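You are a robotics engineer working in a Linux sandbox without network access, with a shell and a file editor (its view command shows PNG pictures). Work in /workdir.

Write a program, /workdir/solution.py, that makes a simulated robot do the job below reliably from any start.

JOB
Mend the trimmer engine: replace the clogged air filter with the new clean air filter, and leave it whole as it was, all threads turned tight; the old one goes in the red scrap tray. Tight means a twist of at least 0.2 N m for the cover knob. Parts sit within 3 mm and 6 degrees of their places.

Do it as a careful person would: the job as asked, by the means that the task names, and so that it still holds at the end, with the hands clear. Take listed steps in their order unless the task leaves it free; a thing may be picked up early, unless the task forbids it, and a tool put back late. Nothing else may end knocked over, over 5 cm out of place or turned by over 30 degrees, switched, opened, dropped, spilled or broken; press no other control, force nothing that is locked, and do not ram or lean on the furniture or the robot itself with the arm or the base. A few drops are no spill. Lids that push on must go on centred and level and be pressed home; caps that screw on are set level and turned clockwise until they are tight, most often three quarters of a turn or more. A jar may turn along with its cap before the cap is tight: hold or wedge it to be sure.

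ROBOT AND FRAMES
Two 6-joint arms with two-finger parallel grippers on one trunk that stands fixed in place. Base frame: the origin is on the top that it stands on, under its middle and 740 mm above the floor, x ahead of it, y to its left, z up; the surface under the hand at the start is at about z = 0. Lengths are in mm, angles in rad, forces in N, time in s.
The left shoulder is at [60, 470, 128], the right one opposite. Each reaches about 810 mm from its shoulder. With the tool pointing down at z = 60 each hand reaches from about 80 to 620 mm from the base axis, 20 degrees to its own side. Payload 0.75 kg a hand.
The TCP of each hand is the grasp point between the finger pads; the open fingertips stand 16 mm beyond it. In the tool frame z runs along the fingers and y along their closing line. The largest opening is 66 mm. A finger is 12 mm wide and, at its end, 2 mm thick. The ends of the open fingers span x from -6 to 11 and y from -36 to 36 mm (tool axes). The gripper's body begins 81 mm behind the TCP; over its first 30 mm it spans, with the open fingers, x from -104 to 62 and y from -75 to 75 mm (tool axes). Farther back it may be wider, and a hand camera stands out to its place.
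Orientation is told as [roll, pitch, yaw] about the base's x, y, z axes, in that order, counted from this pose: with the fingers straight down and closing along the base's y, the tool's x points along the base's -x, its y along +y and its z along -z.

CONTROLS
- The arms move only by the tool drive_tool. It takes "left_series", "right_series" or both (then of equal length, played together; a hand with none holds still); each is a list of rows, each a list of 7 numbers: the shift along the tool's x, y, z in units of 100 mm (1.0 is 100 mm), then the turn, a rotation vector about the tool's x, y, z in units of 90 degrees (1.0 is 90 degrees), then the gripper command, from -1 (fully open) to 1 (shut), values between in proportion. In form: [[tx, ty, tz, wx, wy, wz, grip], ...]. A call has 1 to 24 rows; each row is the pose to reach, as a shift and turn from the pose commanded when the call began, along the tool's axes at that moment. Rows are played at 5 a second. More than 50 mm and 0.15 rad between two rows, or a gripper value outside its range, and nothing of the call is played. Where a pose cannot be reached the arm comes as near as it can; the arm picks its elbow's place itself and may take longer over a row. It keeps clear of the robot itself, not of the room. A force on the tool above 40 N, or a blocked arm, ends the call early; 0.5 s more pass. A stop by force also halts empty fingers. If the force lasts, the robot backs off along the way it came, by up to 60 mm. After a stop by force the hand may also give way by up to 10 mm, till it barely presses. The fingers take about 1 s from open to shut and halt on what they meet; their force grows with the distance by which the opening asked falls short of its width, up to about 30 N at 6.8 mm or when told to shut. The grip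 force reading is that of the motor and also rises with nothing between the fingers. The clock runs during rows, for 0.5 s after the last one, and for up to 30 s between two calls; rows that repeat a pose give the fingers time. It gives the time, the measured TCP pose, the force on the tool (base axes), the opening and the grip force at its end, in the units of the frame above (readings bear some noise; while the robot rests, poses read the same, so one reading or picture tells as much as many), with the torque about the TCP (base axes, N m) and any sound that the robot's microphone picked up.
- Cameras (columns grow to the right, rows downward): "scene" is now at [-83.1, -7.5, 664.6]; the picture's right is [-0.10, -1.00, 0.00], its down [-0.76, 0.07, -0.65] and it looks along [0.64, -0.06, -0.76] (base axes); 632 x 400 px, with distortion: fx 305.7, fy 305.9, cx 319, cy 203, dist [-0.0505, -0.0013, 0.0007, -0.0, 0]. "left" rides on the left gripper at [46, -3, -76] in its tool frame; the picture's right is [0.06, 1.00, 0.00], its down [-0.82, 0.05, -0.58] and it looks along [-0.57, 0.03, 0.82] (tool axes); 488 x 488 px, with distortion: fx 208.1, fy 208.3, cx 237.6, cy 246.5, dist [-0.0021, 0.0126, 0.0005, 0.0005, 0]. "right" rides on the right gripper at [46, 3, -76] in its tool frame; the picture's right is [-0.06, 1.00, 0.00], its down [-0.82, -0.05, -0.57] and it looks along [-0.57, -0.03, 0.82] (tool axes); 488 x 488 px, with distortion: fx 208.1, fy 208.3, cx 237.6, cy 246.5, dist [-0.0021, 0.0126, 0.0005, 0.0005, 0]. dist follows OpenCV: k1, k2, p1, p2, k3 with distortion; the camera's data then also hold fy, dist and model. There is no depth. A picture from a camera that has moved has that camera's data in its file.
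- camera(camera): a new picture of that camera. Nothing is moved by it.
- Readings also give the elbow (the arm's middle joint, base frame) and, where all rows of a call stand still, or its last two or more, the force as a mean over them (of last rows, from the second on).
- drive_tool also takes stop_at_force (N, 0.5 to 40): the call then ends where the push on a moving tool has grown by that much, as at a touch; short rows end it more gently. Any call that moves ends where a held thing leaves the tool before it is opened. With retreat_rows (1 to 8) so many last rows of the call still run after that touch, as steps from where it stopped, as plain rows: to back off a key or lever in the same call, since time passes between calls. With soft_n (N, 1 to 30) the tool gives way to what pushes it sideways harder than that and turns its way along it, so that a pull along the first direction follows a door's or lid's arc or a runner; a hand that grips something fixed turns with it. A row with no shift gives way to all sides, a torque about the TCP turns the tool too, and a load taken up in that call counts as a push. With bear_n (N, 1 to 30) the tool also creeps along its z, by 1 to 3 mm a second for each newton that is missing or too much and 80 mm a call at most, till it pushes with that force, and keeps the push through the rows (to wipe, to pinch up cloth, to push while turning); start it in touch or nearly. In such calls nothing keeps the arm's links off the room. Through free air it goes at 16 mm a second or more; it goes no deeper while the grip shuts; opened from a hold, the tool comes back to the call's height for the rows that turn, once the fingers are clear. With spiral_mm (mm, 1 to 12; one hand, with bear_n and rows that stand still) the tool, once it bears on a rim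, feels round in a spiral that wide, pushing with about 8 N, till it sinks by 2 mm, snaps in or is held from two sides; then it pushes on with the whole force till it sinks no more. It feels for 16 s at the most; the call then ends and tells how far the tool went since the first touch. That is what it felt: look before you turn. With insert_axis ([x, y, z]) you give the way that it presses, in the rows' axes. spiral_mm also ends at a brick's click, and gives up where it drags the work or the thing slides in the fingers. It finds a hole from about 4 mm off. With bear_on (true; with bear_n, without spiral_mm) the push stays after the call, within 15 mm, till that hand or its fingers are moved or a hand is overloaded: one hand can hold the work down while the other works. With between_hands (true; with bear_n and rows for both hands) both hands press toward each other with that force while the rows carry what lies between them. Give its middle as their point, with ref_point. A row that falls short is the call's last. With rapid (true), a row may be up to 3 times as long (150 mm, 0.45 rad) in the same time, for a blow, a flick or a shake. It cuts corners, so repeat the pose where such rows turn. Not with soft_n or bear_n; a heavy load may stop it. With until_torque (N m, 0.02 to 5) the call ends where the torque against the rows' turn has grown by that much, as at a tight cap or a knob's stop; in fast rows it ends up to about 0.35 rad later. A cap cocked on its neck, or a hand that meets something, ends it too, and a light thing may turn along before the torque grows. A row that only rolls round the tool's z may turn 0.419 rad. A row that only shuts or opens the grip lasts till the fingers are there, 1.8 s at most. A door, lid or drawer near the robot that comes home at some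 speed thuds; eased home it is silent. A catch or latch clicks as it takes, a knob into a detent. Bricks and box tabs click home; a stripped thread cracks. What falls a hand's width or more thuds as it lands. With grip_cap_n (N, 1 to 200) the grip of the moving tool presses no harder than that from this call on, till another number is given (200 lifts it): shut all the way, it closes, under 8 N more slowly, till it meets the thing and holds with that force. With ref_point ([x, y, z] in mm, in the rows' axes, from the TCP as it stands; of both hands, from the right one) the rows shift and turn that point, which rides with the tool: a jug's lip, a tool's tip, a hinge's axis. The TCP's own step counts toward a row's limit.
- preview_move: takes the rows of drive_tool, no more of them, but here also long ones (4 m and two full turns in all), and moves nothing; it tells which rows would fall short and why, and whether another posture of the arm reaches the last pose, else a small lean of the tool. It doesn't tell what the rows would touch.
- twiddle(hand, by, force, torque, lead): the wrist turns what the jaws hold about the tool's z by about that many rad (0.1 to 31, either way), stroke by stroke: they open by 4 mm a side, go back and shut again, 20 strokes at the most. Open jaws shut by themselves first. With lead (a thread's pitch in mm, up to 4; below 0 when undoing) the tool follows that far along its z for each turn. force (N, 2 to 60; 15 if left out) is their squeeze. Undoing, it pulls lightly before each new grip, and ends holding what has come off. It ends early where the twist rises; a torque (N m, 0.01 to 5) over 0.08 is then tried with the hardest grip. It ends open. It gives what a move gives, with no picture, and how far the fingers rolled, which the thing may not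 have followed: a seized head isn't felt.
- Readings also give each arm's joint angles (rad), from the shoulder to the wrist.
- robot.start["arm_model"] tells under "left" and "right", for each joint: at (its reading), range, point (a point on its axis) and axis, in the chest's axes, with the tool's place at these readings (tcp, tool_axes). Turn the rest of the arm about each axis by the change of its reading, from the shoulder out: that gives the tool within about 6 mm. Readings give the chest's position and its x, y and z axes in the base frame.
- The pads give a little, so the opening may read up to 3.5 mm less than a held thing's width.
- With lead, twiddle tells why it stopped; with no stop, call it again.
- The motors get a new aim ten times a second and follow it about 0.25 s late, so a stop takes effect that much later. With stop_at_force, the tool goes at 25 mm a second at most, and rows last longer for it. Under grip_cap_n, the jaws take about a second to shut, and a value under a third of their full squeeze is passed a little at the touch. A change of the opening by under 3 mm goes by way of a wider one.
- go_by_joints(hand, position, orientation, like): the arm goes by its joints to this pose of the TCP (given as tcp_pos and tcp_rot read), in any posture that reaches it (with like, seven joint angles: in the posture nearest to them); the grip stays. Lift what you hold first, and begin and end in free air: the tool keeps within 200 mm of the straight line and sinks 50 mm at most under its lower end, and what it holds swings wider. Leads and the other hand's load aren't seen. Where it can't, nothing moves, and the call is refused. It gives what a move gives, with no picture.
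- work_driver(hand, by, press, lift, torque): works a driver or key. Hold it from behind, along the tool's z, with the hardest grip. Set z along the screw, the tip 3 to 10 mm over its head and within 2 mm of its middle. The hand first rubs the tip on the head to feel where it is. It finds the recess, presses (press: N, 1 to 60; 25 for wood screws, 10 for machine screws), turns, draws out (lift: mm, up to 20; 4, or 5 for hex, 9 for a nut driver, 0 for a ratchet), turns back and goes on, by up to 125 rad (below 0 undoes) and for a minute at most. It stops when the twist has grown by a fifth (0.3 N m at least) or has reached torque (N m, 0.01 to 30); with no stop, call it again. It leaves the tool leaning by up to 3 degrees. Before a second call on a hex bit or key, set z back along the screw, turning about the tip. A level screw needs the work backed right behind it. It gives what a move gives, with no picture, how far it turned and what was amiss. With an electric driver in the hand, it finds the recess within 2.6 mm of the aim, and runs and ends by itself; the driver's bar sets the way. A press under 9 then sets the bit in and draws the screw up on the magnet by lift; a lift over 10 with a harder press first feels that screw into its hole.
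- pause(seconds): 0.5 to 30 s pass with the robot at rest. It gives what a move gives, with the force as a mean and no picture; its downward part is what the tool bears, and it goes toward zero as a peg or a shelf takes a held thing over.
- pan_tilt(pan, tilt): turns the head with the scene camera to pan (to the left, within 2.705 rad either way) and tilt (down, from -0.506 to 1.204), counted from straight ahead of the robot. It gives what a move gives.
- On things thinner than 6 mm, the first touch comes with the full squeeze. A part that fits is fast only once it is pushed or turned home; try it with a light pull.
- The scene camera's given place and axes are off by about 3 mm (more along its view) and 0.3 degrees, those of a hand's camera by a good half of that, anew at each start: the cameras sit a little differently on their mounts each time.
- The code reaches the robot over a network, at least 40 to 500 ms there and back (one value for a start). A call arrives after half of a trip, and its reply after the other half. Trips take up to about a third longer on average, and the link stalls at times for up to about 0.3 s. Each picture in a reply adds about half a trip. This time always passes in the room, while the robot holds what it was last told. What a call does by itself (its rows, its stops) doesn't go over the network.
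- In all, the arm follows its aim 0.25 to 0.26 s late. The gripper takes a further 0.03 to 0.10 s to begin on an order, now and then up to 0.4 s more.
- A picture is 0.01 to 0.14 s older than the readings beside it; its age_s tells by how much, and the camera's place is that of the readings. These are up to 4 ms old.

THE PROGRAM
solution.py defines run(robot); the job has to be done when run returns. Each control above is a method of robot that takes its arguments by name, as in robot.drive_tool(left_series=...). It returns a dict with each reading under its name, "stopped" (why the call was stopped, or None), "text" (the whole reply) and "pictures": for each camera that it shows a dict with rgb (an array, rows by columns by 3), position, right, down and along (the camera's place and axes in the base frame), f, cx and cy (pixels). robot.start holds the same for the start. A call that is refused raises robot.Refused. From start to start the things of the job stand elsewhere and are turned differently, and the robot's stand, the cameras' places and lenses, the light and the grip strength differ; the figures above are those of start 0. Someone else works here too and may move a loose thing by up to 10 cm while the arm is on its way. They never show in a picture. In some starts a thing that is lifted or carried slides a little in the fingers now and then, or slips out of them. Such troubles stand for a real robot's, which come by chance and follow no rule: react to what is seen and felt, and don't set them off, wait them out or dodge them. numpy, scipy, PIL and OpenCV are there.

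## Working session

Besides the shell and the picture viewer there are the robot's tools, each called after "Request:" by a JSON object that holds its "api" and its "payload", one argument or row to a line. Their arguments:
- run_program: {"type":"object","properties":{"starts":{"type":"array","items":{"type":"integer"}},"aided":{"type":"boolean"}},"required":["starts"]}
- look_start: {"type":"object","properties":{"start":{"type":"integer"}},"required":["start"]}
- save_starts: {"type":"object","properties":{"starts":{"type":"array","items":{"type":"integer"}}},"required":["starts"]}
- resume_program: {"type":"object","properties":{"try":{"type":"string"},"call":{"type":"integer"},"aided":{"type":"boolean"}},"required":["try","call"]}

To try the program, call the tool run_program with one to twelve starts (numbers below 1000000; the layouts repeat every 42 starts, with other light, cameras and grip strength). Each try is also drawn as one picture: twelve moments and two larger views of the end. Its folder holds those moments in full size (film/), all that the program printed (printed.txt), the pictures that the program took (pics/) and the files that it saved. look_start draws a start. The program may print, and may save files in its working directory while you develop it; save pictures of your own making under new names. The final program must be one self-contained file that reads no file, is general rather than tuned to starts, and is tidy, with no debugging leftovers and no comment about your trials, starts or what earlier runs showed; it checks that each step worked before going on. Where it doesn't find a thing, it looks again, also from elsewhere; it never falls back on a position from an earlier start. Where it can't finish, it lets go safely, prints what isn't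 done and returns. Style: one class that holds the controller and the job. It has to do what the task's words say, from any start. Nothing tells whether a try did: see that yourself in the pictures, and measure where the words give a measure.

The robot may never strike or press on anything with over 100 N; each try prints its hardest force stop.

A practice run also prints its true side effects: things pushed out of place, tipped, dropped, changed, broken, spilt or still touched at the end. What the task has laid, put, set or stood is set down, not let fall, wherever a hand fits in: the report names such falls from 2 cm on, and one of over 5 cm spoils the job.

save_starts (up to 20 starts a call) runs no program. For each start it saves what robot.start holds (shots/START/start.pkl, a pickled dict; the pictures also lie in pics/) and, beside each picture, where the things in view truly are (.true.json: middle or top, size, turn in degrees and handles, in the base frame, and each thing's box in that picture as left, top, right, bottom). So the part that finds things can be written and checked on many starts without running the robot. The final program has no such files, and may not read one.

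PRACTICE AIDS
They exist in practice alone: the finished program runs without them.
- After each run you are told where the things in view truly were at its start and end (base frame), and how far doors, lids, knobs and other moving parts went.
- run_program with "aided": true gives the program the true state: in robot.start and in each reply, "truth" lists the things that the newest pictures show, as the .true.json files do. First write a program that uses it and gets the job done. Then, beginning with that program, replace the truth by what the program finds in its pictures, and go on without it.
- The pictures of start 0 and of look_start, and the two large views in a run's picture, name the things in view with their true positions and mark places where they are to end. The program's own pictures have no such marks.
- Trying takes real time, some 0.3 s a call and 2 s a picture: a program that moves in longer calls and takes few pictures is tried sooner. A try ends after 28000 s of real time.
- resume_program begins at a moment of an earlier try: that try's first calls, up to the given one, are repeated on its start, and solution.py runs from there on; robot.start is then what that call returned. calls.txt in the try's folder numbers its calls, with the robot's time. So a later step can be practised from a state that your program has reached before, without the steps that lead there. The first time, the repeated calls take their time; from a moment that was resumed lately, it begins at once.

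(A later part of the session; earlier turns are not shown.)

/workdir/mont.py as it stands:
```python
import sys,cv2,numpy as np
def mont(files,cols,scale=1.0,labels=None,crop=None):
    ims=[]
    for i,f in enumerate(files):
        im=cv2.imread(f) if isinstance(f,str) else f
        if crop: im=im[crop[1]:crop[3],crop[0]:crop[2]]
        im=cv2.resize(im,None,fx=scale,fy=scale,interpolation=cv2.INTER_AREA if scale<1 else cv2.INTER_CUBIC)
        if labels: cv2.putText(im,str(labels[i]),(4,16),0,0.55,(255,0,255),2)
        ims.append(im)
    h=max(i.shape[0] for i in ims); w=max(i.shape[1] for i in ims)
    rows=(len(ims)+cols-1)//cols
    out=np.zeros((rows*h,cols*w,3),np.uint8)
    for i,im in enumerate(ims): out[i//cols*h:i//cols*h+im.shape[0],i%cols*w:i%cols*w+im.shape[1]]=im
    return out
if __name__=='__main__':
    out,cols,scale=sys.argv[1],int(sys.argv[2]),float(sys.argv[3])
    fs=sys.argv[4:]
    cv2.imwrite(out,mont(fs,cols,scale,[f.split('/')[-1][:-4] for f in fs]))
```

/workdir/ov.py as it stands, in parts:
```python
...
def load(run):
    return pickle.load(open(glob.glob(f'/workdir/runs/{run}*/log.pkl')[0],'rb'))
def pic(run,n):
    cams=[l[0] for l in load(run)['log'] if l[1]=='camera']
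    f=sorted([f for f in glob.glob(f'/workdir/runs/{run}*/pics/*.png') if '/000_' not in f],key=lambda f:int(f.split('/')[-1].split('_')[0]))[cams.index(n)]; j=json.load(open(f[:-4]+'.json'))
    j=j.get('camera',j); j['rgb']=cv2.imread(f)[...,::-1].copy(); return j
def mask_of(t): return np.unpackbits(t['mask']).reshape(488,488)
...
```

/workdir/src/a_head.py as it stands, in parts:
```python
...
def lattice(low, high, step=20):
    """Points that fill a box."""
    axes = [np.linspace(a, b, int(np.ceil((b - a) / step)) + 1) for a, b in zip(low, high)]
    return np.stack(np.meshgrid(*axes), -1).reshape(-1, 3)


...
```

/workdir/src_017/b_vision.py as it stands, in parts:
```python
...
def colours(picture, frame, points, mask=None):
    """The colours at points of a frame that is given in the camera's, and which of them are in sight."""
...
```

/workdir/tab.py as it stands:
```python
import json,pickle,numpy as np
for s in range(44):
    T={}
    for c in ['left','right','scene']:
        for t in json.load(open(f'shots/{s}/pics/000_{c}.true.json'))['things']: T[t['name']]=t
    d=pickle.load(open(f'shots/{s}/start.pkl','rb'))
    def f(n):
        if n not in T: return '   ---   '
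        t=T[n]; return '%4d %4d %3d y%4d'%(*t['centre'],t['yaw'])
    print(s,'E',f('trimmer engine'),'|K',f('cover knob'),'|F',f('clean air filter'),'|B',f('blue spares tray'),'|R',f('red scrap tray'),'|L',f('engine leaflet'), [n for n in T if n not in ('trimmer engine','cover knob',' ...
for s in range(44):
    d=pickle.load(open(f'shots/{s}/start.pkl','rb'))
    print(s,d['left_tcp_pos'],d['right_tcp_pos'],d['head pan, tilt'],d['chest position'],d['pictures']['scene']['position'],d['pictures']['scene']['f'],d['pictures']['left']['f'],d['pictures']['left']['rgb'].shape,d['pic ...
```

```bash
cd /workdir; sed -n '421,$p' src/d_job.py
```

```text
                    room = clearance(raised(tools[index], height, shoulder), shoulder, obstacles, body)
                    row[index] = np.minimum(row[index], room - 4)
                    index = index[row[index] > 0]
            row *= np.exp(-2 * np.hypot(hold[2, 0], 3 * hold[2, 1]) - 0.02 * swivel_of(tools, shoulder) ** 2)
        return scores

    def free_spots(self, name, shared):
        """Poses of a part on the bare table, and the merit of each for the room round it.

        They lie outside the strip that both arms reach where they can; with shared, that strip is added.
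        """
        part, points = PARTS[name], lattice((70, -370, 5), (490, 370, 5), 20)
        obstacles = self.obstacles(name)
        points = points[gaps(points[:, None], obstacles) > max(np.hypot(*part.half), 40) + 12]
        room = gaps(points[:, None], [(frame, bulk) for frame, bulk in obstacles if len(bulk) > 1])
        ranges = np.array([np.linalg.norm((points - self.shoulder[side])[:, :2], axis=1) for side in SIDES])
        merits = np.interp(room, (50, 170), (0.4, 1)) * np.interp(ranges.min(0), (180, 280, 420, 650), (0.2, 1, 1, 0.7))
        own = ranges[SIDES.index(self.owner[name]) if self.owner[name] in SIDES else 0]
        rank = merits * np.where(ranges.max(0) > 730, 1, 0.3) * np.where(own < 560, 1, 0.1)
        chosen = (rank >= np.sort(rank)[-25]) | (shared & (ranges.max(0) < 660))
        spots = [upright(x, y, part.height, yaw) for x, y, _ in points[chosen] for yaw in np.arange(16) * np.pi / 8]
        return np.array(spots), np.repeat((merits if shared else rank)[chosen], 16)

    def ways(self, name, frames, count):
        """The best ways for each hand to hold a part at one of these poses, and how well each fits.

        A way is the hand and the tool's pose in the part's frame. In a tight corner of the table
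        the hand may also roll, or grip the part near an end.
        """
        part = PARTS[name]
        end = part.half[1] - 17
        for styles in (product(LEANS), product((*LEANS, 0.7, -0.7), (0, 0.2, -0.2, 0.35, -0.35), {0, end, -end})):
            ways = [(side, upright(yaw=yaw) @ grasp(part, *style)) for style in styles
                    for yaw in np.arange(0, 6.28, min(part.period, np.pi)) for side in SIDES]
            scores = self.rooms(name, ways, frames).max(1)
            if scores.max() > 2 or self.on_stud(frames[0]) or len(frames) > 1:
                break
        order = np.argsort(-scores)
        best = [i for hand in (0, 1) for i in order[order % 2 == hand][:count] if scores[i] > 0]
        return [ways[i] for i in best], scores[best, None]

    def plan(self, name, goals, merit, enough):
        """How to take a part on toward one of the goals: the hand, its hold, where to, and whether that is a goal.

        Where no hand has enough room at both ends, the part goes by a stopover on the table.
        """
        if self.owner[name] in SIDES:
            ways, here = [(self.owner[name], inverse(self.within[name]))], np.array([[40.0]])
        else:
            ways, here = self.ways(name, self.frame(name)[None], 60 if len(goals) <= 16 else 4)
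        if not ways:
            raise RuntimeError(f"no hand can get at the {PARTS[name].label}")
        targets, scores = goals, np.minimum(here, self.rooms(name, ways, goals)) * merit
        if scores.max() <= enough:
            best = np.argsort(-here[:, 0])[:6]
            firsts, (spots, merits) = [ways[i] for i in best], self.free_spots(name, True)
            first = np.minimum(here[best], self.rooms(name, firsts, spots))
            useful = first.max(0) > 0
            spots, merits, first = spots[useful], merits[useful], first[:, useful]
            onward, there = self.ways(name, goals, 5)
            if len(spots) and onward:
                both = np.minimum(first, np.minimum(there, self.rooms(name, onward, spots)).max(0)) + first / 1000
                if both.max() > max(1.5 * scores.max(), 0.1):
                    ways, targets, scores = firsts, spots, both * merits ** 2
        if scores.max() <= 0:
            raise RuntimeError(f"there is no way to carry the {PARTS[name].label}")
        way, target = np.unravel_index(scores.argmax(), scores.shape)
        return *ways[way], targets[target], targets is goals

    # Handling

    def miss(self, side, goal, point=(0, 0, 12)):
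        """How far a point of the tool is from where it would be at a goal: sideways, upward, and in turn."""
        tool = self.frame(side)
        error = carry(tool, point) - carry(goal, point)
        return np.hypot(*error[:2]), error[2], np.linalg.norm(twist_of(inverse(goal) @ tool)[3:])

    def home_in(self, side, name, hold, height, tolerance):
        """Brings the open hand to a height over its hold on a part, by sight."""
        guide = "engine" if self.owner[name] == "engine" else name
        for _ in range(6):
            self.move(side, raised(self.frame(name) @ hold, height, self.shoulder[side]))
            if guide not in self.look(side, guide):
                self.lost_sight(guide)
            level, up, angle = self.miss(side, raised(self.frame(name) @ hold, height, self.shoulder[side]))
            if level < tolerance and abs(up) < 2 * tolerance and angle < 0.02 * tolerance:
                return
        if level > 2 * tolerance:
            raise RuntimeError(f"the hand doesn't come to rest over the {PARTS[name].label}")

    def lost_sight(self, name):
        if name in PARTS:
            self.lose(name, self.frame(name))
            raise RuntimeError(f"the {PARTS[name].label} isn't where it was")
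        self.mapped = False
        raise RuntimeError(f"the {name} isn't where it was")

    def reach_for(self, side, name, hold):
        """Brings the open fingers round a part."""
        part, guide = PARTS[name], "engine" if self.owner[name] == "engine" else name
        self.opening[side] = OPEN
        self.travel(side, raised(self.frame(name) @ hold, 75, self.shoulder[side]))
        self.doubt(guide, 2, 0.02)
        if guide not in self.look(side, guide):
            self.lost_sight(guide)
        self.opening[side] = min(part.width + 18, OPEN)
        self.home_in(side, name, hold, 26, 1.8)
        self.move(side, self.frame(name) @ hold, 5, stop_at_force=20)
        level, up, _ = self.miss(side, self.frame(name) @ hold)
        if level > 1.5 or abs(up) > 1.5:
            self.home_in(side, name, hold, 0, 1.2)

    def close_on(self, side, name):
        self.fingers(side, 0, PARTS[name].squeeze)
        if not self.grips(side, name):
            self.fingers(side, OPEN)
            self.rise(side, 40)
            self.doubt("engine" if self.owner[name] == "engine" else name, 8, 0.2)
            raise RuntimeError(f"the fingers didn't close on the {PARTS[name].label}")

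    def lift_off(self, side, name):
        """Lifts a gripped part clear of the table or the stud."""
        part, height = PARTS[name], 35
        if self.owner[name] == "engine":
            height = SEAT + STUD + 7 + part.height - self.frame(name)[2, 3]
            self.doubt("engine", 0.5, 0.005)
        self.hand_over(name, side)
        self.rise(side, height, 5)
        if name not in self.look(side):
            raise RuntimeError(f"the {part.label} sits oddly in the fingers")

    def let_go(self, side, name, owner):
        """Opens the fingers on a part that is borne, and draws back from it."""
        if owner == "engine":
            self.hand_over(name, "engine")
        else:
            self.suppose(name, self.frame(name), 3, 3, 0.05)
        self.fingers(side, PARTS[name].width + 18)
        self.rise(side, 32 - PARTS[name].hold)

    def set_down(self, name, spot):
        """Lowers the held part on to a spot till it is borne, lets go and sees that it stands there."""
        side = self.owner[name]
        self.travel(side, raised(spot @ inverse(self.within[name]), 35, self.shoulder[side]))
        self.look(side)
        goal = spot @ inverse(self.within[name])
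        self.move(side, upright(z=14) @ goal, 6)
        for depth in (10, 16, 22):
            if self.move(side, upright(z=-depth) @ goal, 2, stop_at_force=7) and self.miss(side, goal)[1] < 9:
                break
        if self.miss(side, goal)[1] > 9:
            self.rise(side, 30)
            raise RuntimeError(f"something is in the way of the {PARTS[name].label}")
        self.let_go(side, name, "table")
        self.suppose(name, upright(*self.frame(name)[:2, 3], spot[2, 3], heading(self.frame(name))), 3, 2, 0.08)
        if name not in self.look(side, name):
            self.lost_sight(name)

    def fetch(self, name, goals, merit=1.0):
        """Gets a part into a hand that can take it to one of the goals, and gives that goal."""
        for enough in (6, 2, 0, 0, 0):
            side, hold, target, final = self.plan(name, goals, merit, enough)
            if self.owner[name] != side:
                self.reach_for(side, name, hold)
                self.close_on(side, name)
                self.lift_off(side, name)
                if np.linalg.norm(twist_of(hold @ self.within[name])[3:]) > 0.15:
                    continue
            if final:
                return target
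            self.set_down(name, target)
        raise RuntimeError(f"the {PARTS[name].label} doesn't get to a hand that can place it")

    def lay_aside(self, name):
        self.set_down(name, self.fetch(name, *self.free_spots(name, False)))

    def scrap(self):
        """Sets the clogged filter down in the red tray."""
        places = [upright(z=TRAY_FLOOR + PARTS["old"].height, yaw=step * np.pi / 4) for step in range(8)]
        place = inverse(self.frame("tray")) @ self.fetch("old", self.frame("tray") @ np.array(places))
        side = self.owner["old"]
        self.travel(side, raised(self.frame("tray") @ place @ inverse(self.within["old"]), 130, self.shoulder[side]))
        self.doubt("tray", 3, 0.03)
        if "tray" not in self.look(side, "tray"):
            self.lost_sight("tray")
        self.set_down("old", self.frame("tray") @ place)
        if not self.scrapped():
            raise RuntimeError("the clogged filter isn't well inside the tray")

    def thread_on(self, name, yaw, rest):
        """Lowers the held part over the stud till it is borne, no more than rest over its seat."""
        side, part = self.owner[name], PARTS[name]
        shoulder, seat = self.shoulder[side], upright(z=part.seat, yaw=yaw)
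        clear = STUD + part.height - part.seat

        def goal(height, aside=(0, 0)):
            return self.frame("engine") @ upright(*aside, height) @ seat @ inverse(self.within[name])

        def state():
            seen = self.look(side)
            if "engine" not in seen:
                self.lost_sight("engine")
            if name not in seen:
                raise RuntimeError(f"the {part.label} sits oddly in the fingers")
            mouth = carry(inverse(self.frame("engine")) @ self.frame(name), (0, 0, STUD - part.seat - part.entry))
            return mouth[:2], mouth[2] - STUD + part.entry

        self.travel(side, raised(goal(0), clear + 22, shoulder))
        self.doubt("engine", 1, 0.01)
        state()
        for aside in ((0, 0), (0, 0), (1.2, 0), (-1.2, 0), (0, 1.2), (0, -1.2)):
            if self.frame(name)[2, 3] - part.height > SEAT + STUD + 8:
                self.move(side, raised(goal(0), clear + 8, shoulder), 6)
                state()
            for height in (8, 5.5, 4, 3, 2.5):
                self.move(side, goal(part.entry + height, aside), 4)
                offset, _ = state()
                if np.linalg.norm(offset - aside) < 0.8:
                    break
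            if part.entry > rest + 10:
                self.move(side, goal(part.entry - 8, aside), 1.5, stop_at_force=12)
                if state()[1] < part.entry - 3:
                    aside = (0, 0)
                else:
                    self.rise(side, 8)
                    continue
            heights = [np.inf, np.inf]
            while len(heights) < 4 or heights[-1] < heights[-3] - 2:
                self.move(side, goal(-5 + (rest > 5) * 6, aside), 2.5, stop_at_force=12)
                self.doubt("engine", 0.3, 0.003)
                heights.append(state()[1])
                if heights[-1] < rest:
                    return
            self.move(side, goal(part.entry + 8), 5)
        raise RuntimeError(f"the {part.label} doesn't go on to the stud")

    def fit(self, name):
        """Puts the filter or the cover on the engine and sees that it is seated."""
        part = PARTS[name]
        seats = np.array([upright(z=part.seat, yaw=yaw) for yaw in np.arange(0, 6.28, part.period)])
        seat = inverse(self.frame("engine")) @ self.fetch(name, self.frame("engine") @ seats)
        side = self.owner[name]
        self.thread_on(name, heading(seat), 2.0)
        self.let_go(side, name, "engine")
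        if name not in self.look(side, name):
            self.lost_sight(name)
        if not self.seated(name):
            raise RuntimeError(f"the {part.label} isn't seated")

    # The knob

    def sweep(self, side, hold):
        """The longest stroke that a hand can make with this hold on the knob."""
        engine = self.frame("engine")
        bearing = np.arctan2(*(engine[:3, 3] - self.shoulder[side])[1::-1])
        yaws = bearing - heading(engine) - heading(hold @ DOWN) + np.linspace(-SWIVEL, SWIVEL, 55)
        frames = engine @ np.array([upright(z=PARTS["knob"].seat, yaw=yaw) for yaw in yaws])
        blocked = self.rooms("knob", [(side, hold)], frames)[0] <= 0
        run = max(np.split(np.arange(55), np.flatnonzero(blocked)), key=len)
        return Stroke(side, hold, yaws[run[min(1, len(run) - 1)]], yaws[run[-1]])

    def best_stroke(self):
        strokes = [self.sweep(side, grasp(PARTS["knob"], lean)) for lean, side in product(LEANS, SIDES)]
        stroke = max(strokes, key=lambda stroke: (stroke.high - stroke.low) * np.exp(-3 * abs(stroke.hold[2, 0]))
                     + 0.2 * (stroke.side == "left"))
        if stroke.high - stroke.low < 0.8:
            raise RuntimeError("no hand can turn the knob")
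        return stroke

    def knob_yaw(self, stroke):
        """Where in its stroke the hand is."""
        knob = inverse(self.frame("engine")) @ self.frame(stroke.side) @ inverse(stroke.hold)
        middle = (stroke.low + stroke.high) / 2
        return middle + wrapped(heading(knob) - middle)

    def spin(self, stroke, yaw, step=0.4, **options):
        """Turns the hand about the stud to a yaw of its stroke, and tells whether it was stopped."""
        side, angle = stroke.side, yaw - self.knob_yaw(stroke)
        if np.abs(stroke.hold[:2, 2:]).max() > 0.01:
            tool, engine = self.frame(side), self.frame("engine")
            yaws = np.linspace(0, angle, int(abs(angle) / min(step, 0.12)) + 2)[1:]
            return self.drive(side, [engine @ upright(yaw=yaw) @ inverse(engine) @ tool for yaw in yaws], **options)
        count = int(abs(angle) / step) + 1
        for rows in np.array_split(np.full(count, angle / count), count // 25 + 1):
            self.slack[side][5] -= rows.sum() * np.sign(self.chain[side].axes[5] @ self.chain[side].tool[:3, 2])
            if self.play(side, [np.r_[np.zeros(5), -roll] for roll in np.cumsum(rows)], **options):
                return True
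        return False

    def reach_for_knob(self, stroke, yaw):
        self.within["knob"] = upright(z=self.within["knob"][2, 3])
        self.reach_for(stroke.side, "knob", upright(yaw=yaw) @ stroke.hold)

    def grip_knob(self, stroke, yaw):
        """Grips the knob squarely at a yaw of the stroke, and gives its height over its seat."""
        side = stroke.side
        self.doubt("engine", 0.7, 0.007)
        if "engine" not in self.look(side, "knob"):
            self.lost_sight("engine")
        self.within["knob"] = upright(z=self.within["knob"][2, 3])
        goal = self.frame("knob") @ upright(yaw=yaw) @ stroke.hold
        level, up, angle = self.miss(side, goal)
        if level > 1.2 or abs(up) > 1.5 or angle > 0.04:
            self.move(side, goal, 5)
        self.close_on(side, "knob")
        return self.within["knob"][2, 3] - PARTS["knob"].seat

    def knob_is_loose(self, side):
        """Pulls lightly on the gripped knob, and tells whether it follows."""
        start = self.frame(side)
        for height in (3.5, 7):
            self.move(side, upright(z=height) @ start, 2, loaded=True)
            if self.frame(side)[2, 3] - start[2, 3] < 0.45 * height:
                return False
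        return True

    def undo_knob(self):
        stroke, self.tight = self.best_stroke(), False
        side, hold, low, high = stroke
        gain = (high - low) / (2 * np.pi)
        self.reach_for_knob(stroke, low)
        for _ in range(int(12 / gain)):
            height = self.grip_knob(stroke, low) + gain
            self.spin(stroke, high)
            self.within["knob"][2, 3] += gain
            if height > THREAD - 2 and self.knob_is_loose(side):
                self.within["knob"] = inverse(self.frame("engine")) @ self.frame(side) @ inverse(hold)
                return self.lift_off(side, "knob")
            self.fingers(side, PARTS["knob"].width + 18)
            self.spin(stroke, low)
        raise RuntimeError("the knob doesn't come off")

    def start_knob(self):
        """Sets the knob on the stud and gives it a first turn, pressing lightly so that the thread catches."""
        part = PARTS["knob"]
        self.fetch("knob", self.frame("engine") @ np.array([upright(z=part.seat, yaw=k * np.pi / 8) for k in range(16)]))
        side = self.owner["knob"]
        stroke = self.sweep(side, inverse(self.within["knob"]))
        self.thread_on("knob", stroke.high, THREAD + 3)
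        self.owner["knob"], self.within["knob"] = "engine", upright(z=part.seat + THREAD)
        self.spin(stroke, stroke.low, bear_n=3, until_torque=0.25)
        self.fingers(side, part.width + 18)
        self.rise(side, 30)

    def torque_up(self, stroke):
        """Turns the gripped knob on in small steps, and tells whether it has come to resist as a tight one does."""
        side, most = stroke.side, 0.0
        self.fingers(side, 0, 200)
        for _ in range(12):
            if most > TIGHT or self.knob_yaw(stroke) < stroke.low - 0.1:
                break
            self.spin(stroke, self.knob_yaw(stroke) - 0.03, loaded=True)
            most = max(most, -forward(self.chain[side], self.angles[side])[0][:3, 2] @ self.readings[side + "_moment"])
        return most > TIGHT - 0.03

    def tighten_knob(self):
        """Runs the knob down till it is tight on the cover; where it doesn't get there, it comes off again."""
        stroke, part = self.best_stroke(), PARTS["knob"]
        side, _, low, high = stroke
        gain = (high - low) / (2 * np.pi)
        self.reach_for_knob(stroke, high)
        for count in range(int(14 / gain)):
            height = self.grip_knob(stroke, high)
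            press = {"bear_n": 3} if height > THREAD - 1.5 else {}
            stopped = self.spin(stroke, low, 0.4 if height > gain + 0.7 else 0.15, until_torque=0.12, **press)
            tight = stopped and self.torque_up(stroke)
            self.fingers(side, part.width + 18)
            if tight or height > THREAD + 2 - 0.6 * gain * count > 2:
                break
            self.within["knob"][2, 3] -= gain * (not stopped)
            self.spin(stroke, high)
        self.rise(side, 30)
        self.look(side, "knob", "cover")
        self.tight = tight and self.within["knob"][2, 3] < part.seat + 1.5
        if not self.tight:
            self.undo_knob()
            raise RuntimeError("the knob doesn't run down its thread")

    # The whole job

    def check_scrap(self):
        last = self.frame("old")
        self.checked = self.visit("old", last)
        if not self.checked:
            self.lose("old", last)

    def steps(self):
        """What is still to be done, in order: a title, a method and its arguments."""
        owner = self.owner
        filter_due = not self.seated("new")
        cover_due = filter_due or not self.seated("cover")
        steps = [(not self.mapped, "find the engine and the trays", self.survey)]
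        steps += [(owner[name] is None, f"find the {part.label}", self.search, name) for name, part in PARTS.items()]
        steps += [(cover_due and owner["knob"] == "engine", "undo the knob", self.undo_knob),
                  (cover_due and owner["knob"] != "table", "lay the knob aside", self.lay_aside, "knob"),
                  (filter_due and owner["cover"] != "table", "lay the cover aside", self.lay_aside, "cover"),
                  (not self.scrapped(), "put the clogged filter in the red tray", self.scrap),
                  (filter_due, "fit the clean filter", self.fit, "new"),
                  (cover_due, "fit the cover", self.fit, "cover"),
                  (cover_due or owner["knob"] != "engine", "start the knob on its thread", self.start_knob),
                  (not self.tight, "tighten the knob", self.tighten_knob),
                  (not self.checked, "check the red tray", self.check_scrap)]
        return [step for due, *step in steps if due]

    def attempt(self, title, method, *arguments):
        """Runs a step, and tells whether it worked."""
        try:
            method(*arguments)
            return True
        except (RuntimeError, ValueError, self.robot.Refused) as trouble:
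            print(f"Trouble when trying to {title}: {trouble}")
            return False

    def draw_back(self):
        """Gets the hands clear of the work."""
        for side in SIDES:
            if not self.resting[side]:
                if not self.held(side):
                    self.fingers(side, OPEN)
                self.rise(side, 60)

    def withdraw(self):
        """Sets down what the hands still hold, and brings the arms to rest."""
        for side in SIDES:
            if self.held(side):
                self.lay_aside(self.held(side))
        for side in SIDES:
            self.rest(side)

    def mend(self):
        failures = Counter()
        for _ in range(50):
            steps = self.steps()
            if not steps or failures[steps[0][0]] == 5:
                break
            if not self.attempt(*steps[0]):
                failures[steps[0][0]] += 1
                self.attempt("draw the hands back", self.draw_back)
        undone = [title for title, *_ in self.steps()]
        for _ in range(3):
            if self.attempt("bring the arms to rest", self.withdraw):
                break
            self.attempt("draw the hands back", self.draw_back)
        print("Not done: " + "; ".join(undone) if undone else "Done: the clean filter is in and the knob is tight.")


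def run(robot):
    Mechanic(robot).mend()
```

```bash
cd /workdir; ls runs | tail -8; cat ov.py; cat ct.py; cat res.py; python3 tab.py | head -50
```

```text
014_start0
014_start6
015_start6
016_start6
017_start6
018_start0
018_start2
018_start35
# ov.py RUN n[:crop] ... : overlays of traces
import sys,pickle,json,glob
exec(''.join(open(f'/workdir/src/{n}.py').read() for n in('a_head','b_vision','c_arm')))
from mont import mont
np.set_printoptions(precision=2,suppress=True,linewidth=200)
import functools
@functools.lru_cache(8)
def load(run):
    return pickle.load(open(glob.glob(f'/workdir/runs/{run}*/log.pkl')[0],'rb'))
def pic(run,n):
    cams=[l[0] for l in load(run)['log'] if l[1]=='camera']
    f=sorted([f for f in glob.glob(f'/workdir/runs/{run}*/pics/*.png') if '/000_' not in f],key=lambda f:int(f.split('/')[-1].split('_')[0]))[cams.index(n)]; j=json.load(open(f[:-4]+'.json'))
    j=j.get('camera',j); j['rgb']=cv2.imread(f)[...,::-1].copy(); return j
def mask_of(t): return np.unpackbits(t['mask']).reshape(488,488)
def model_of(t): return Shape(*t['model']) if t['model'] else TRAY if t['name']=='tray' else PARTS[t['name']].shape
def draw(c,model,T,s,mask,im):
    k,X,uv,n=sight(c,model,T,mask)
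    if len(k)==0: return im
    off,g=steps_across(c['rgb'].astype(np.float32),k,uv,n,3); good=((np.abs(off)<1)&(g>6)).any(1)
    for p,o in zip(uv,good): cv2.circle(im,tuple(((p+.5)*s*8-4).astype(int)),int(8*1.3),(0,200,0) if o else (255,0,255),-1,cv2.LINE_AA,3)
    return im
def overlay(run,L,n,s=1.0,crop=None):
    c=pic(run,n); im=cv2.resize(c['rgb'][...,::-1],None,fx=s,fy=s,interpolation=cv2.INTER_CUBIC)
    for t in L['traces']:
        if t['n']==n: draw(c,model_of(t),t['fit'][0],s,mask_of(t),im)
    if crop: im=im[int(crop[1]*s):int(crop[3]*s),int(crop[0]*s):int(crop[2]*s)]
    return im
if __name__=='__main__':
    run,s,cols=sys.argv[1],float(sys.argv[2]),int(sys.argv[3]); L=load(run); a=sys.argv[4:]; crop=None
    if ',' in a[0]: crop=list(map(int,a.pop(0).split(',')))
    cv2.imwrite('/workdir/v/a.png',mont([overlay(run,L,int(n),s,crop) for n in a],cols,1,a))
# support of true fits and of decoys, for variants of the edge clearness
import sys; from ov import *
import ov
src=''.join(open(f'/workdir/src/{n}.py').read() for n in('a_head','b_vision'))
def variant(a,b):
    g={}; s=src.replace("clear = strengths ** 2 / (strengths ** 2 + 10.0 ** 2)",f"light = cv2.remap(cv2.blur(image, (7, 7)), pixels[:, None].astype(np.float32), None, cv2.INTER_NEAREST).mean(2)\n        clear = strengths ** 2 / (strengths ** 2 + np.minimum({a} + {b} * light, 10) ** 2)"); exec(s,g); return g
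V=[variant(10,0),variant(3,.06),variant(1,.08)]
rng=np.random.default_rng(0); R={}
for run in('018_start0','018_start2','018_start35','017_start6'):
    L=load(run); T=[t for t in L['traces'] if t['name'] in PARTS and t['fit'][1]>.45 and not(run=='018_start0' and t['n']>230)]
    keys={}
    for t in T: keys.setdefault((t['name'],t['owner'] if t['owner'] in('table','engine') else 'hand'),[]).append(t)
    for key,ts in keys.items():
        for t in sorted(ts,key=lambda t:t['fit'][1])[:2]:
            c=pic(run,t['n']); m=mask_of(t); a=rng.uniform(0,6.28); off=upright(55*np.cos(a),55*np.sin(a),0,.5)
            row=[g['match'](c,g['PARTS'][t['name']],p,t['spread'],m) for p in(t['prior'],t['prior']@off) for g in V]
            R.setdefault(key,[]).append([f.support for f in row])
for k,v in R.items(): v=np.array(v); print(k,len(v),'true min',v[:,:3].min(0),'mean',v[:,:3].mean(0),'decoy max',v[:,3:].max(0),'mean',v[:,3:].mean(0))
# res.py RUN n : writes src/r.py with that snapshot
import sys,pickle,glob,zlib,base64
L=pickle.load(open(glob.glob(f'/workdir/runs/{sys.argv[1]}*/log.pkl')[0],'rb'))
print(list(L['snaps']))
if len(sys.argv)>2: open('/workdir/src/r.py','w').write('\n\nRESUME = %r\n'%base64.b64encode(zlib.compress(L['snaps'][int(sys.argv[2])])))
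0 E  261    4  99 y-102 |K  274   56 186 y-102 |F  385  313  15 y -69 |B  385  313   6 y -69 |R  259 -286   6 y -83 |L  529 -269 133 y -90 []
1 E  277   93  99 y -67 |K  257  142 186 y -67 |F  497  242  11 y  21 |B  345  345   6 y -77 |R  354 -212   6 y-120 |L    ---    []
2 E  178   41  99 y -74 |K  165   92 186 y -74 |F  407  223  11 y 127 |B  278  365   6 y -88 |R  251 -228   6 y -81 |L  510 -218 133 y -95 []
3 E  261   45  99 y -71 |K  246   96 186 y -71 |F  241  352  15 y  65 |B  262  326   6 y -96 |R  311 -262   6 y-107 |L  549 -316 133 y -85 []
4 E  323   33  99 y-116 |K  348   80 186 y-116 |F  354  305  15 y-148 |B  354  319   6 y-104 |R  340 -250   6 y-110 |L  563 -339 133 y -88 []
5 E  207   21  99 y -58 |K  180   67 186 y -58 |F  375  326  15 y -46 |B  394  334   6 y -93 |R  324 -268   6 y -68 |L  547 -302 133 y -91 []
6 E  241  -30  99 y -97 |K  249   22 186 y -97 |F  386  321  15 y -95 |B  386  321   6 y -95 |R  278 -266   6 y -78 |L  519 -203 133 y -90 []
7 E  256   10  99 y-131 |K  293   48 186 y-131 |F  352  304  15 y  47 |B  376  289   6 y-102 |R  248 -259   6 y -98 |L  530 -239 133 y -87 []
8 E  251   36  99 y -50 |K  218   77 186 y -50 |F  210  244  11 y  85 |B  406  382   6 y-100 |R  283 -227   6 y -76 |L  548 -241 133 y -99 []
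9 E  217   38  99 y -64 |K  195   86 186 y -64 |F  324  217  11 y  94 |B  259  389   6 y -95 |R  200 -215   6 y-111 |L  494 -273 133 y -92 []
10 E  238   57  99 y -94 |K  244  109 186 y -94 |F  288  294  15 y-151 |B  299  316   6 y -56 |R  269 -266   6 y -74 |L  541 -248 133 y -89 []
11 E  227   85  99 y -63 |K  204  134 186 y -63 |F  279  371  15 y  18 |B  244  387   6 y -90 |R  331 -236   6 y-122 |L    ---    []
12 E  333  101  99 y -38 |K  292  135 186 y -38 |F  306  302  15 y -84 |B  333  353   6 y -84 |R  213 -195   6 y -71 |L  502 -273 133 y -85 []
13 E  307   38  99 y-157 |K  356   57 186 y-157 |F  319  258  15 y 115 |B  297  274   6 y-118 |R  287 -257   6 y-103 |L  540 -335 133 y -85 []
14 E  157    5  99 y -93 |K  162   57 186 y -93 |F  318   88  11 y  52 |B  330  244   6 y -79 |R  205 -291   6 y -72 |L  512 -353 133 y -96 []
15 E  293   14  99 y -77 |K  283   66 186 y -77 |F  236  206  11 y -67 |B  269  329   6 y -65 |R  326 -237   6 y-115 |L  567 -322 133 y -90 []
16 E  175  -18  99 y -78 |K  166   34 186 y -78 |F  252  244  15 y-172 |B  288  254   6 y -67 |R  221 -319   6 y -71 |L  488 -344 133 y -88 []
17 E  198   32  99 y-104 |K  213   83 186 y-104 |F  377  159  11 y  56 |B  352  335   6 y -96 |R  332 -211   6 y -82 |L  607 -271 133 y -86 []
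18 E  300   24  99 y -92 |K  304   77 186 y -92 |F  296  204  11 y -19 |B  332  375   6 y -58 |R  261 -247   6 y -78 |L  525 -271 133 y -92 []
19 E  215   10  99 y-131 |K  251   49 186 y-131 |F  341  345  15 y-143 |B  333  312   6 y -64 |R  266 -266   6 y -90 |L  556 -205 133 y -97 []
20 E  213   52  99 y-105 |K  229  103 186 y-105 |F  293  329  15 y  40 |B  312  339   6 y -77 |R  271 -208   6 y-103 |L  537 -272 133 y -95 []
21 E  237   38  99 y-101 |K  250   89 186 y-101 |F  387  335  15 y  56 |B  408  332   6 y -81 |R  315 -233   6 y -76 |L  560 -283 133 y -95 []
22 E  258   32  99 y -82 |K  253   85 186 y -82 |F  247  302  15 y -90 |B  287  292   6 y -56 |R  221 -227   6 y-101 |L  506 -288 133 y -93 []
23 E  208    9  99 y -84 |K  204   62 186 y -84 |F  396  310  15 y-149 |B  373  323   6 y-126 |R  318 -243   6 y -76 |L  555 -313 133 y -94 []
24 E  183   78  99 y -94 |K  189  130 186 y -94 |F  280  304  15 y-163 |B  247  316   6 y -85 |R  228 -178   6 y-102 |L  506 -283 133 y -85 []
25 E  158   -6  99 y -90 |K  159   47 186 y -90 |F  302  153  11 y-111 |B  280  319   6 y -73 |R  215 -233   6 y -98 |L  491 -242 133 y -83 []
26 E  247  -39  99 y-102 |K  260   13 186 y-102 |F  280  211  15 y -58 |B  279  251   6 y -56 |R  199 -314   6 y -61 |L  489 -275 133 y -84 []
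27 E  181   54  99 y -72 |K  167  105 186 y -72 |F  256  319  15 y -24 |B  275  349   6 y -78 |R  200 -244   6 y-113 |L  484 -249 133 y -93 []
28 E  236   81  99 y -85 |K  233  134 186 y -85 |F  347  336  15 y -71 |B  347  336   6 y -71 |R  206 -181   6 y -86 |L  529 -224 133 y -91 []
29 E  199   57  99 y-102 |K  212  108 186 y-102 |F  349  286  15 y-126 |B  326  312   6 y -82 |R  272 -299   6 y -83 |L  518 -328 133 y -94 []
30 E  211   48  99 y-133 |K  248   86 186 y-133 |F  251  363  15 y 100 |B  270  338   6 y -73 |R  274 -265   6 y -97 |L  566 -286 133 y -95 []
31 E  202  -35  99 y -56 |K  174   10 186 y -56 |F  393  -71  11 y 176 |B  285  263   6 y -75 |R  266 -345   6 y-114 |L  541 -366 133 y -97 ['blue t-shirt']
32 E  219   37  99 y -49 |K  186   79 186 y -49 |F  333  274  15 y  82 |B  323  296   6 y-103 |R  317 -220   6 y-104 |L  556 -248 133 y -90 []
33 E  270   -7  99 y -63 |K  248   41 186 y -63 |F  250  271  15 y 128 |B  245  300   6 y-106 |R  260 -269   6 y-100 |L  477 -390 133 y -89 []
34 E  263  -13  99 y-115 |K  287   35 186 y-115 |F  257  303  15 y-148 |B  237  288   6 y-126 |R  276 -344   6 y-109 |L  509 -288 133 y -87 []
35 E  319  -42  99 y-141 |K  362  -11 186 y-141 |F  388  213  15 y -40 |B  368  214   6 y -58 |R  278 -359   6 y -74 |L  543 -420 133 y -96 ['blue t-shirt']
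36 E  328   16  99 y -69 |K  310   67 186 y -69 |F  166   42  11 y 176 |B  320  278   6 y -63 |R  281 -298   6 y -82 |L  509 -379 133 y -89 []
37 E  213   32  99 y -61 |K  189   79 186 y -61 |F  315  390  15 y -90 |B  331  367   6 y -80 |R  303 -234   6 y -70 |L  562 -198 133 y -92 []
38 E  242   27  99 y-147 |K  287   54 186 y-147 |F  354  270  15 y  36 |B  334  290   6 y -80 |R  324 -210   6 y-102 |L  543 -246 133 y -88 []
39 E  235    9  99 y -76 |K  224   61 186 y -76 |F  380  349  15 y-177 |B  352  338   6 y-106 |R  243 -252   6 y -87 |L  553 -243 133 y -91 []
40 E  318  115  99 y -43 |K  281  153 186 y -43 |F  219  389  15 y  14 |B  245  368   6 y-111 |R    ---    |L  490 -278 133 y -90 []
41 E  325   47  99 y -90 |K  328  100 186 y -90 |F  176  187  11 y 172 |B  350  379   6 y -66 |R  220 -218   6 y -83 |L  525 -258 133 y -91 []
42 E  261    4  99 y-102 |K  274   56 186 y-102 |F  386  312  15 y -69 |B  386  312   6 y -69 |R  259 -286   6 y -83 |L  528 -269 133 y -90 []
43 E  277   93  99 y -67 |K  257  142 186 y -67 |F  497  242  11 y  21 |B  345  345   6 y -77 |R  354 -212   6 y-120 |L    ---    []
0 [305.8, 177.1, 323.0] [278.4, -77.0, 322.5] [-0.098, 0.867] [0.1, -0.0, 128.2] [-83.1  -7.5 664.6] 305.7 208.1 (488, 488, 3) (400, 632, 3) [60.0, 470.0, 0.0]
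1 [285.9, 209.2, 355.3] [300.7, -470.1, 325.3] [-0.185, 0.939] [0.1, -0.1, 128.0] [-87.9 -13.5 659.2] 293.7 208.1 (488, 488, 3) (400, 632, 3) [60.0, 470.0, 0.0]
2 [304.2, 180.8, 323.2] [300.6, -469.7, 325.0] [0.073, 1.117] [0.0, -0.2, 128.0] [-98.2   4.5 647.1] 352.5 208.1 (488, 488, 3) (400, 632, 3) [60.0, 470.0, 0.0]
3 [315.3, 274.4, 323.8] [300.7, -469.6, 325.0] [-0.016, 0.881] [-0.1, -0.1, 127.9] [-83.5  -1.2 663.4] 307.5 208.1 (488, 488, 3) (400, 632, 3) [60.0, 470.0, 0.0]
4 [291.6, 200.0, 323.3] [270.4, -101.0, 322.6] [-0.145, 0.894] [0.0, -0.0, 128.0] [-84.4 -11.1 661.8] 350.7 208.1 (488, 488, 3) (400, 632, 3) [60.0, 470.0, 0.0]
5 [308.1, 174.0, 323.0] [300.8, -470.0, 325.2] [0.086, 1.101] [0.1, 0.1, 128.0] [-97.1   5.4 648.1] 299.2 208.1 (488, 488, 3) (400, 632, 3) [60.0, 470.0, 0.0]
```

View /workdir/start0/pics/000_scene.png

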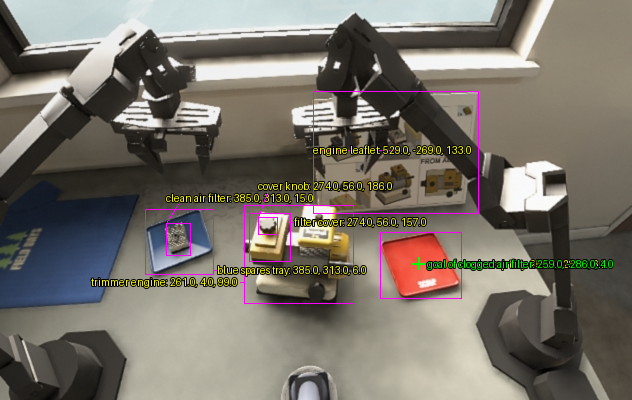

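```bash
cd /workdir; cat > kd.py <<'E'
from ov import *
for run in('018_start0','018_start2','018_start35','017_start6'):
    L=load(run)
    for t in L['traces']:
        if t['name']=='knob' and t['owner']=='table':
            c=pic(run,t['n']); m=mask_of(t); f=t['fit'][0]
            inner,k=colours(c,f,lattice((-9,-9,0),(9,9,0),2),m)
            a=np.arange(48)*np.pi/24
            outer,k2=colours(c,f,np.c_[32*np.cos(a),32*np.sin(a),0*a-20],m)
            if k.any() and k2.any(): print(run,t['n'],'%.2f'%t['fit'][1],np.median(inner[k],0),np.median(outer[k2],0),np.median(c['rgb']))
E
python3 kd.py
```

```text
018_start0 73 0.52 [31.  29.5 26. ] [67. 67. 58.] 67.0
018_start0 79 0.50 [39. 38. 34.] [75.5 75.  66. ] 80.0
018_start0 82 0.49 [38. 36. 33.] [73.  72.5 63.5] 78.0
018_start0 88 0.56 [37.  36.  32.5] [71.5 70.5 62. ] 76.0
018_start0 215 0.58 [39. 38. 34.] [75. 74. 65.] 77.0
018_start0 217 0.53 [35. 33. 29.] [76. 75. 66.] 74.0
018_start0 223 0.50 [40. 38. 35.] [76.5 75.5 66.5] 81.0
018_start0 229 0.52 [41.  39.5 36. ] [80.5 80.  70. ] 83.0
018_start0 232 0.33 [ 85. 127. 177.] [126.5 133.  155. ] 104.0
018_start0 239 0.49 [38. 37. 34.] [76.5 76.  67. ] 81.0
018_start0 242 0.37 [48.  68.  93.5] [72.5 81.5 83.5] 83.0
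018_start0 247 0.48 [37. 36. 33.] [72. 71. 62.] 77.0
018_start0 252 0.48 [38. 37. 33.] [73.5 72.5 64. ] 78.0
018_start0 255 0.48 [41. 39. 36.] [75.  73.5 64.5] 82.0
018_start0 261 0.45 [193.5  56.5  41. ] [155. 133. 119.] 113.0
018_start0 267 0.51 [39.  38.  34.5] [73.  73.  63.5] 81.0
018_start0 274 0.37 [ 94.  139.5 194. ] [139.  147.5 171.5] 120.0
018_start0 278 0.56 [255. 251. 247.] [178.5 102.5  80.5] 139.0
018_start0 280 0.56 [254.  245.  238.5] [177.5 106.5  82.5] 145.0
018_start0 282 0.52 [255. 226. 216.] [159. 110.  89.] 134.0
018_start0 288 0.58 [255.  251.5 247. ] [172.  100.5  85. ] 145.0
018_start0 290 0.57 [252.5 237.  229.5] [169.  102.   79.5] 138.0
018_start0 292 0.48 [237.  202.  193.5] [133.  94.  76.] 114.0
018_start0 298 0.63 [255.  251.5 246. ] [178.5  98.5  77.5] 144.0
018_start0 300 0.50 [254.  193.5 181.5] [170.  129.5 110. ] 144.0
018_start0 306 0.60 [254.  246.5 242. ] [165.5  93.5  77.5] 142.0
018_start0 308 0.52 [252.  230.  223.5] [170.  100.   79.5] 121.0
018_start0 314 0.57 [255. 253. 250.] [183.5 107.   83. ] 154.0
018_start2 77 0.76 [122. 115. 103.] [121.  116.   99.5] 101.0
018_start35 179 0.82 [73.5 69.  63.5] [110.  105.5  94. ] 85.0
017_start6 82 0.55 [36. 35. 32.] [98.  98.5 89. ] 73.0
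017_start6 88 0.63 [52. 51. 48.] [117.5 118.5 107.5] 91.0
017_start6 90 0.63 [54. 53. 49.] [118. 119. 108.] 91.0
017_start6 92 0.67 [34. 33. 30.] [ 99.5 100.   90. ] 74.0
017_start6 95 0.65 [35.5 34.  32. ] [87. 88. 80.] 74.0
017_start6 105 0.64 [40. 39. 36.] [105. 105.  95.] 77.0
017_start6 219 0.63 [52. 51. 48.] [114. 115. 104.] 92.0
017_start6 221 0.65 [33. 33. 30.] [97. 97. 88.] 77.0
017_start6 224 0.66 [37.5 36.  33. ] [86.5 86.5 79. ] 76.0
017_start6 226 0.67 [37. 36. 33.] [85. 86. 79.] 75.0
017_start6 228 0.66 [36.  35.5 32. ] [85.  85.5 77.5] 72.0
```

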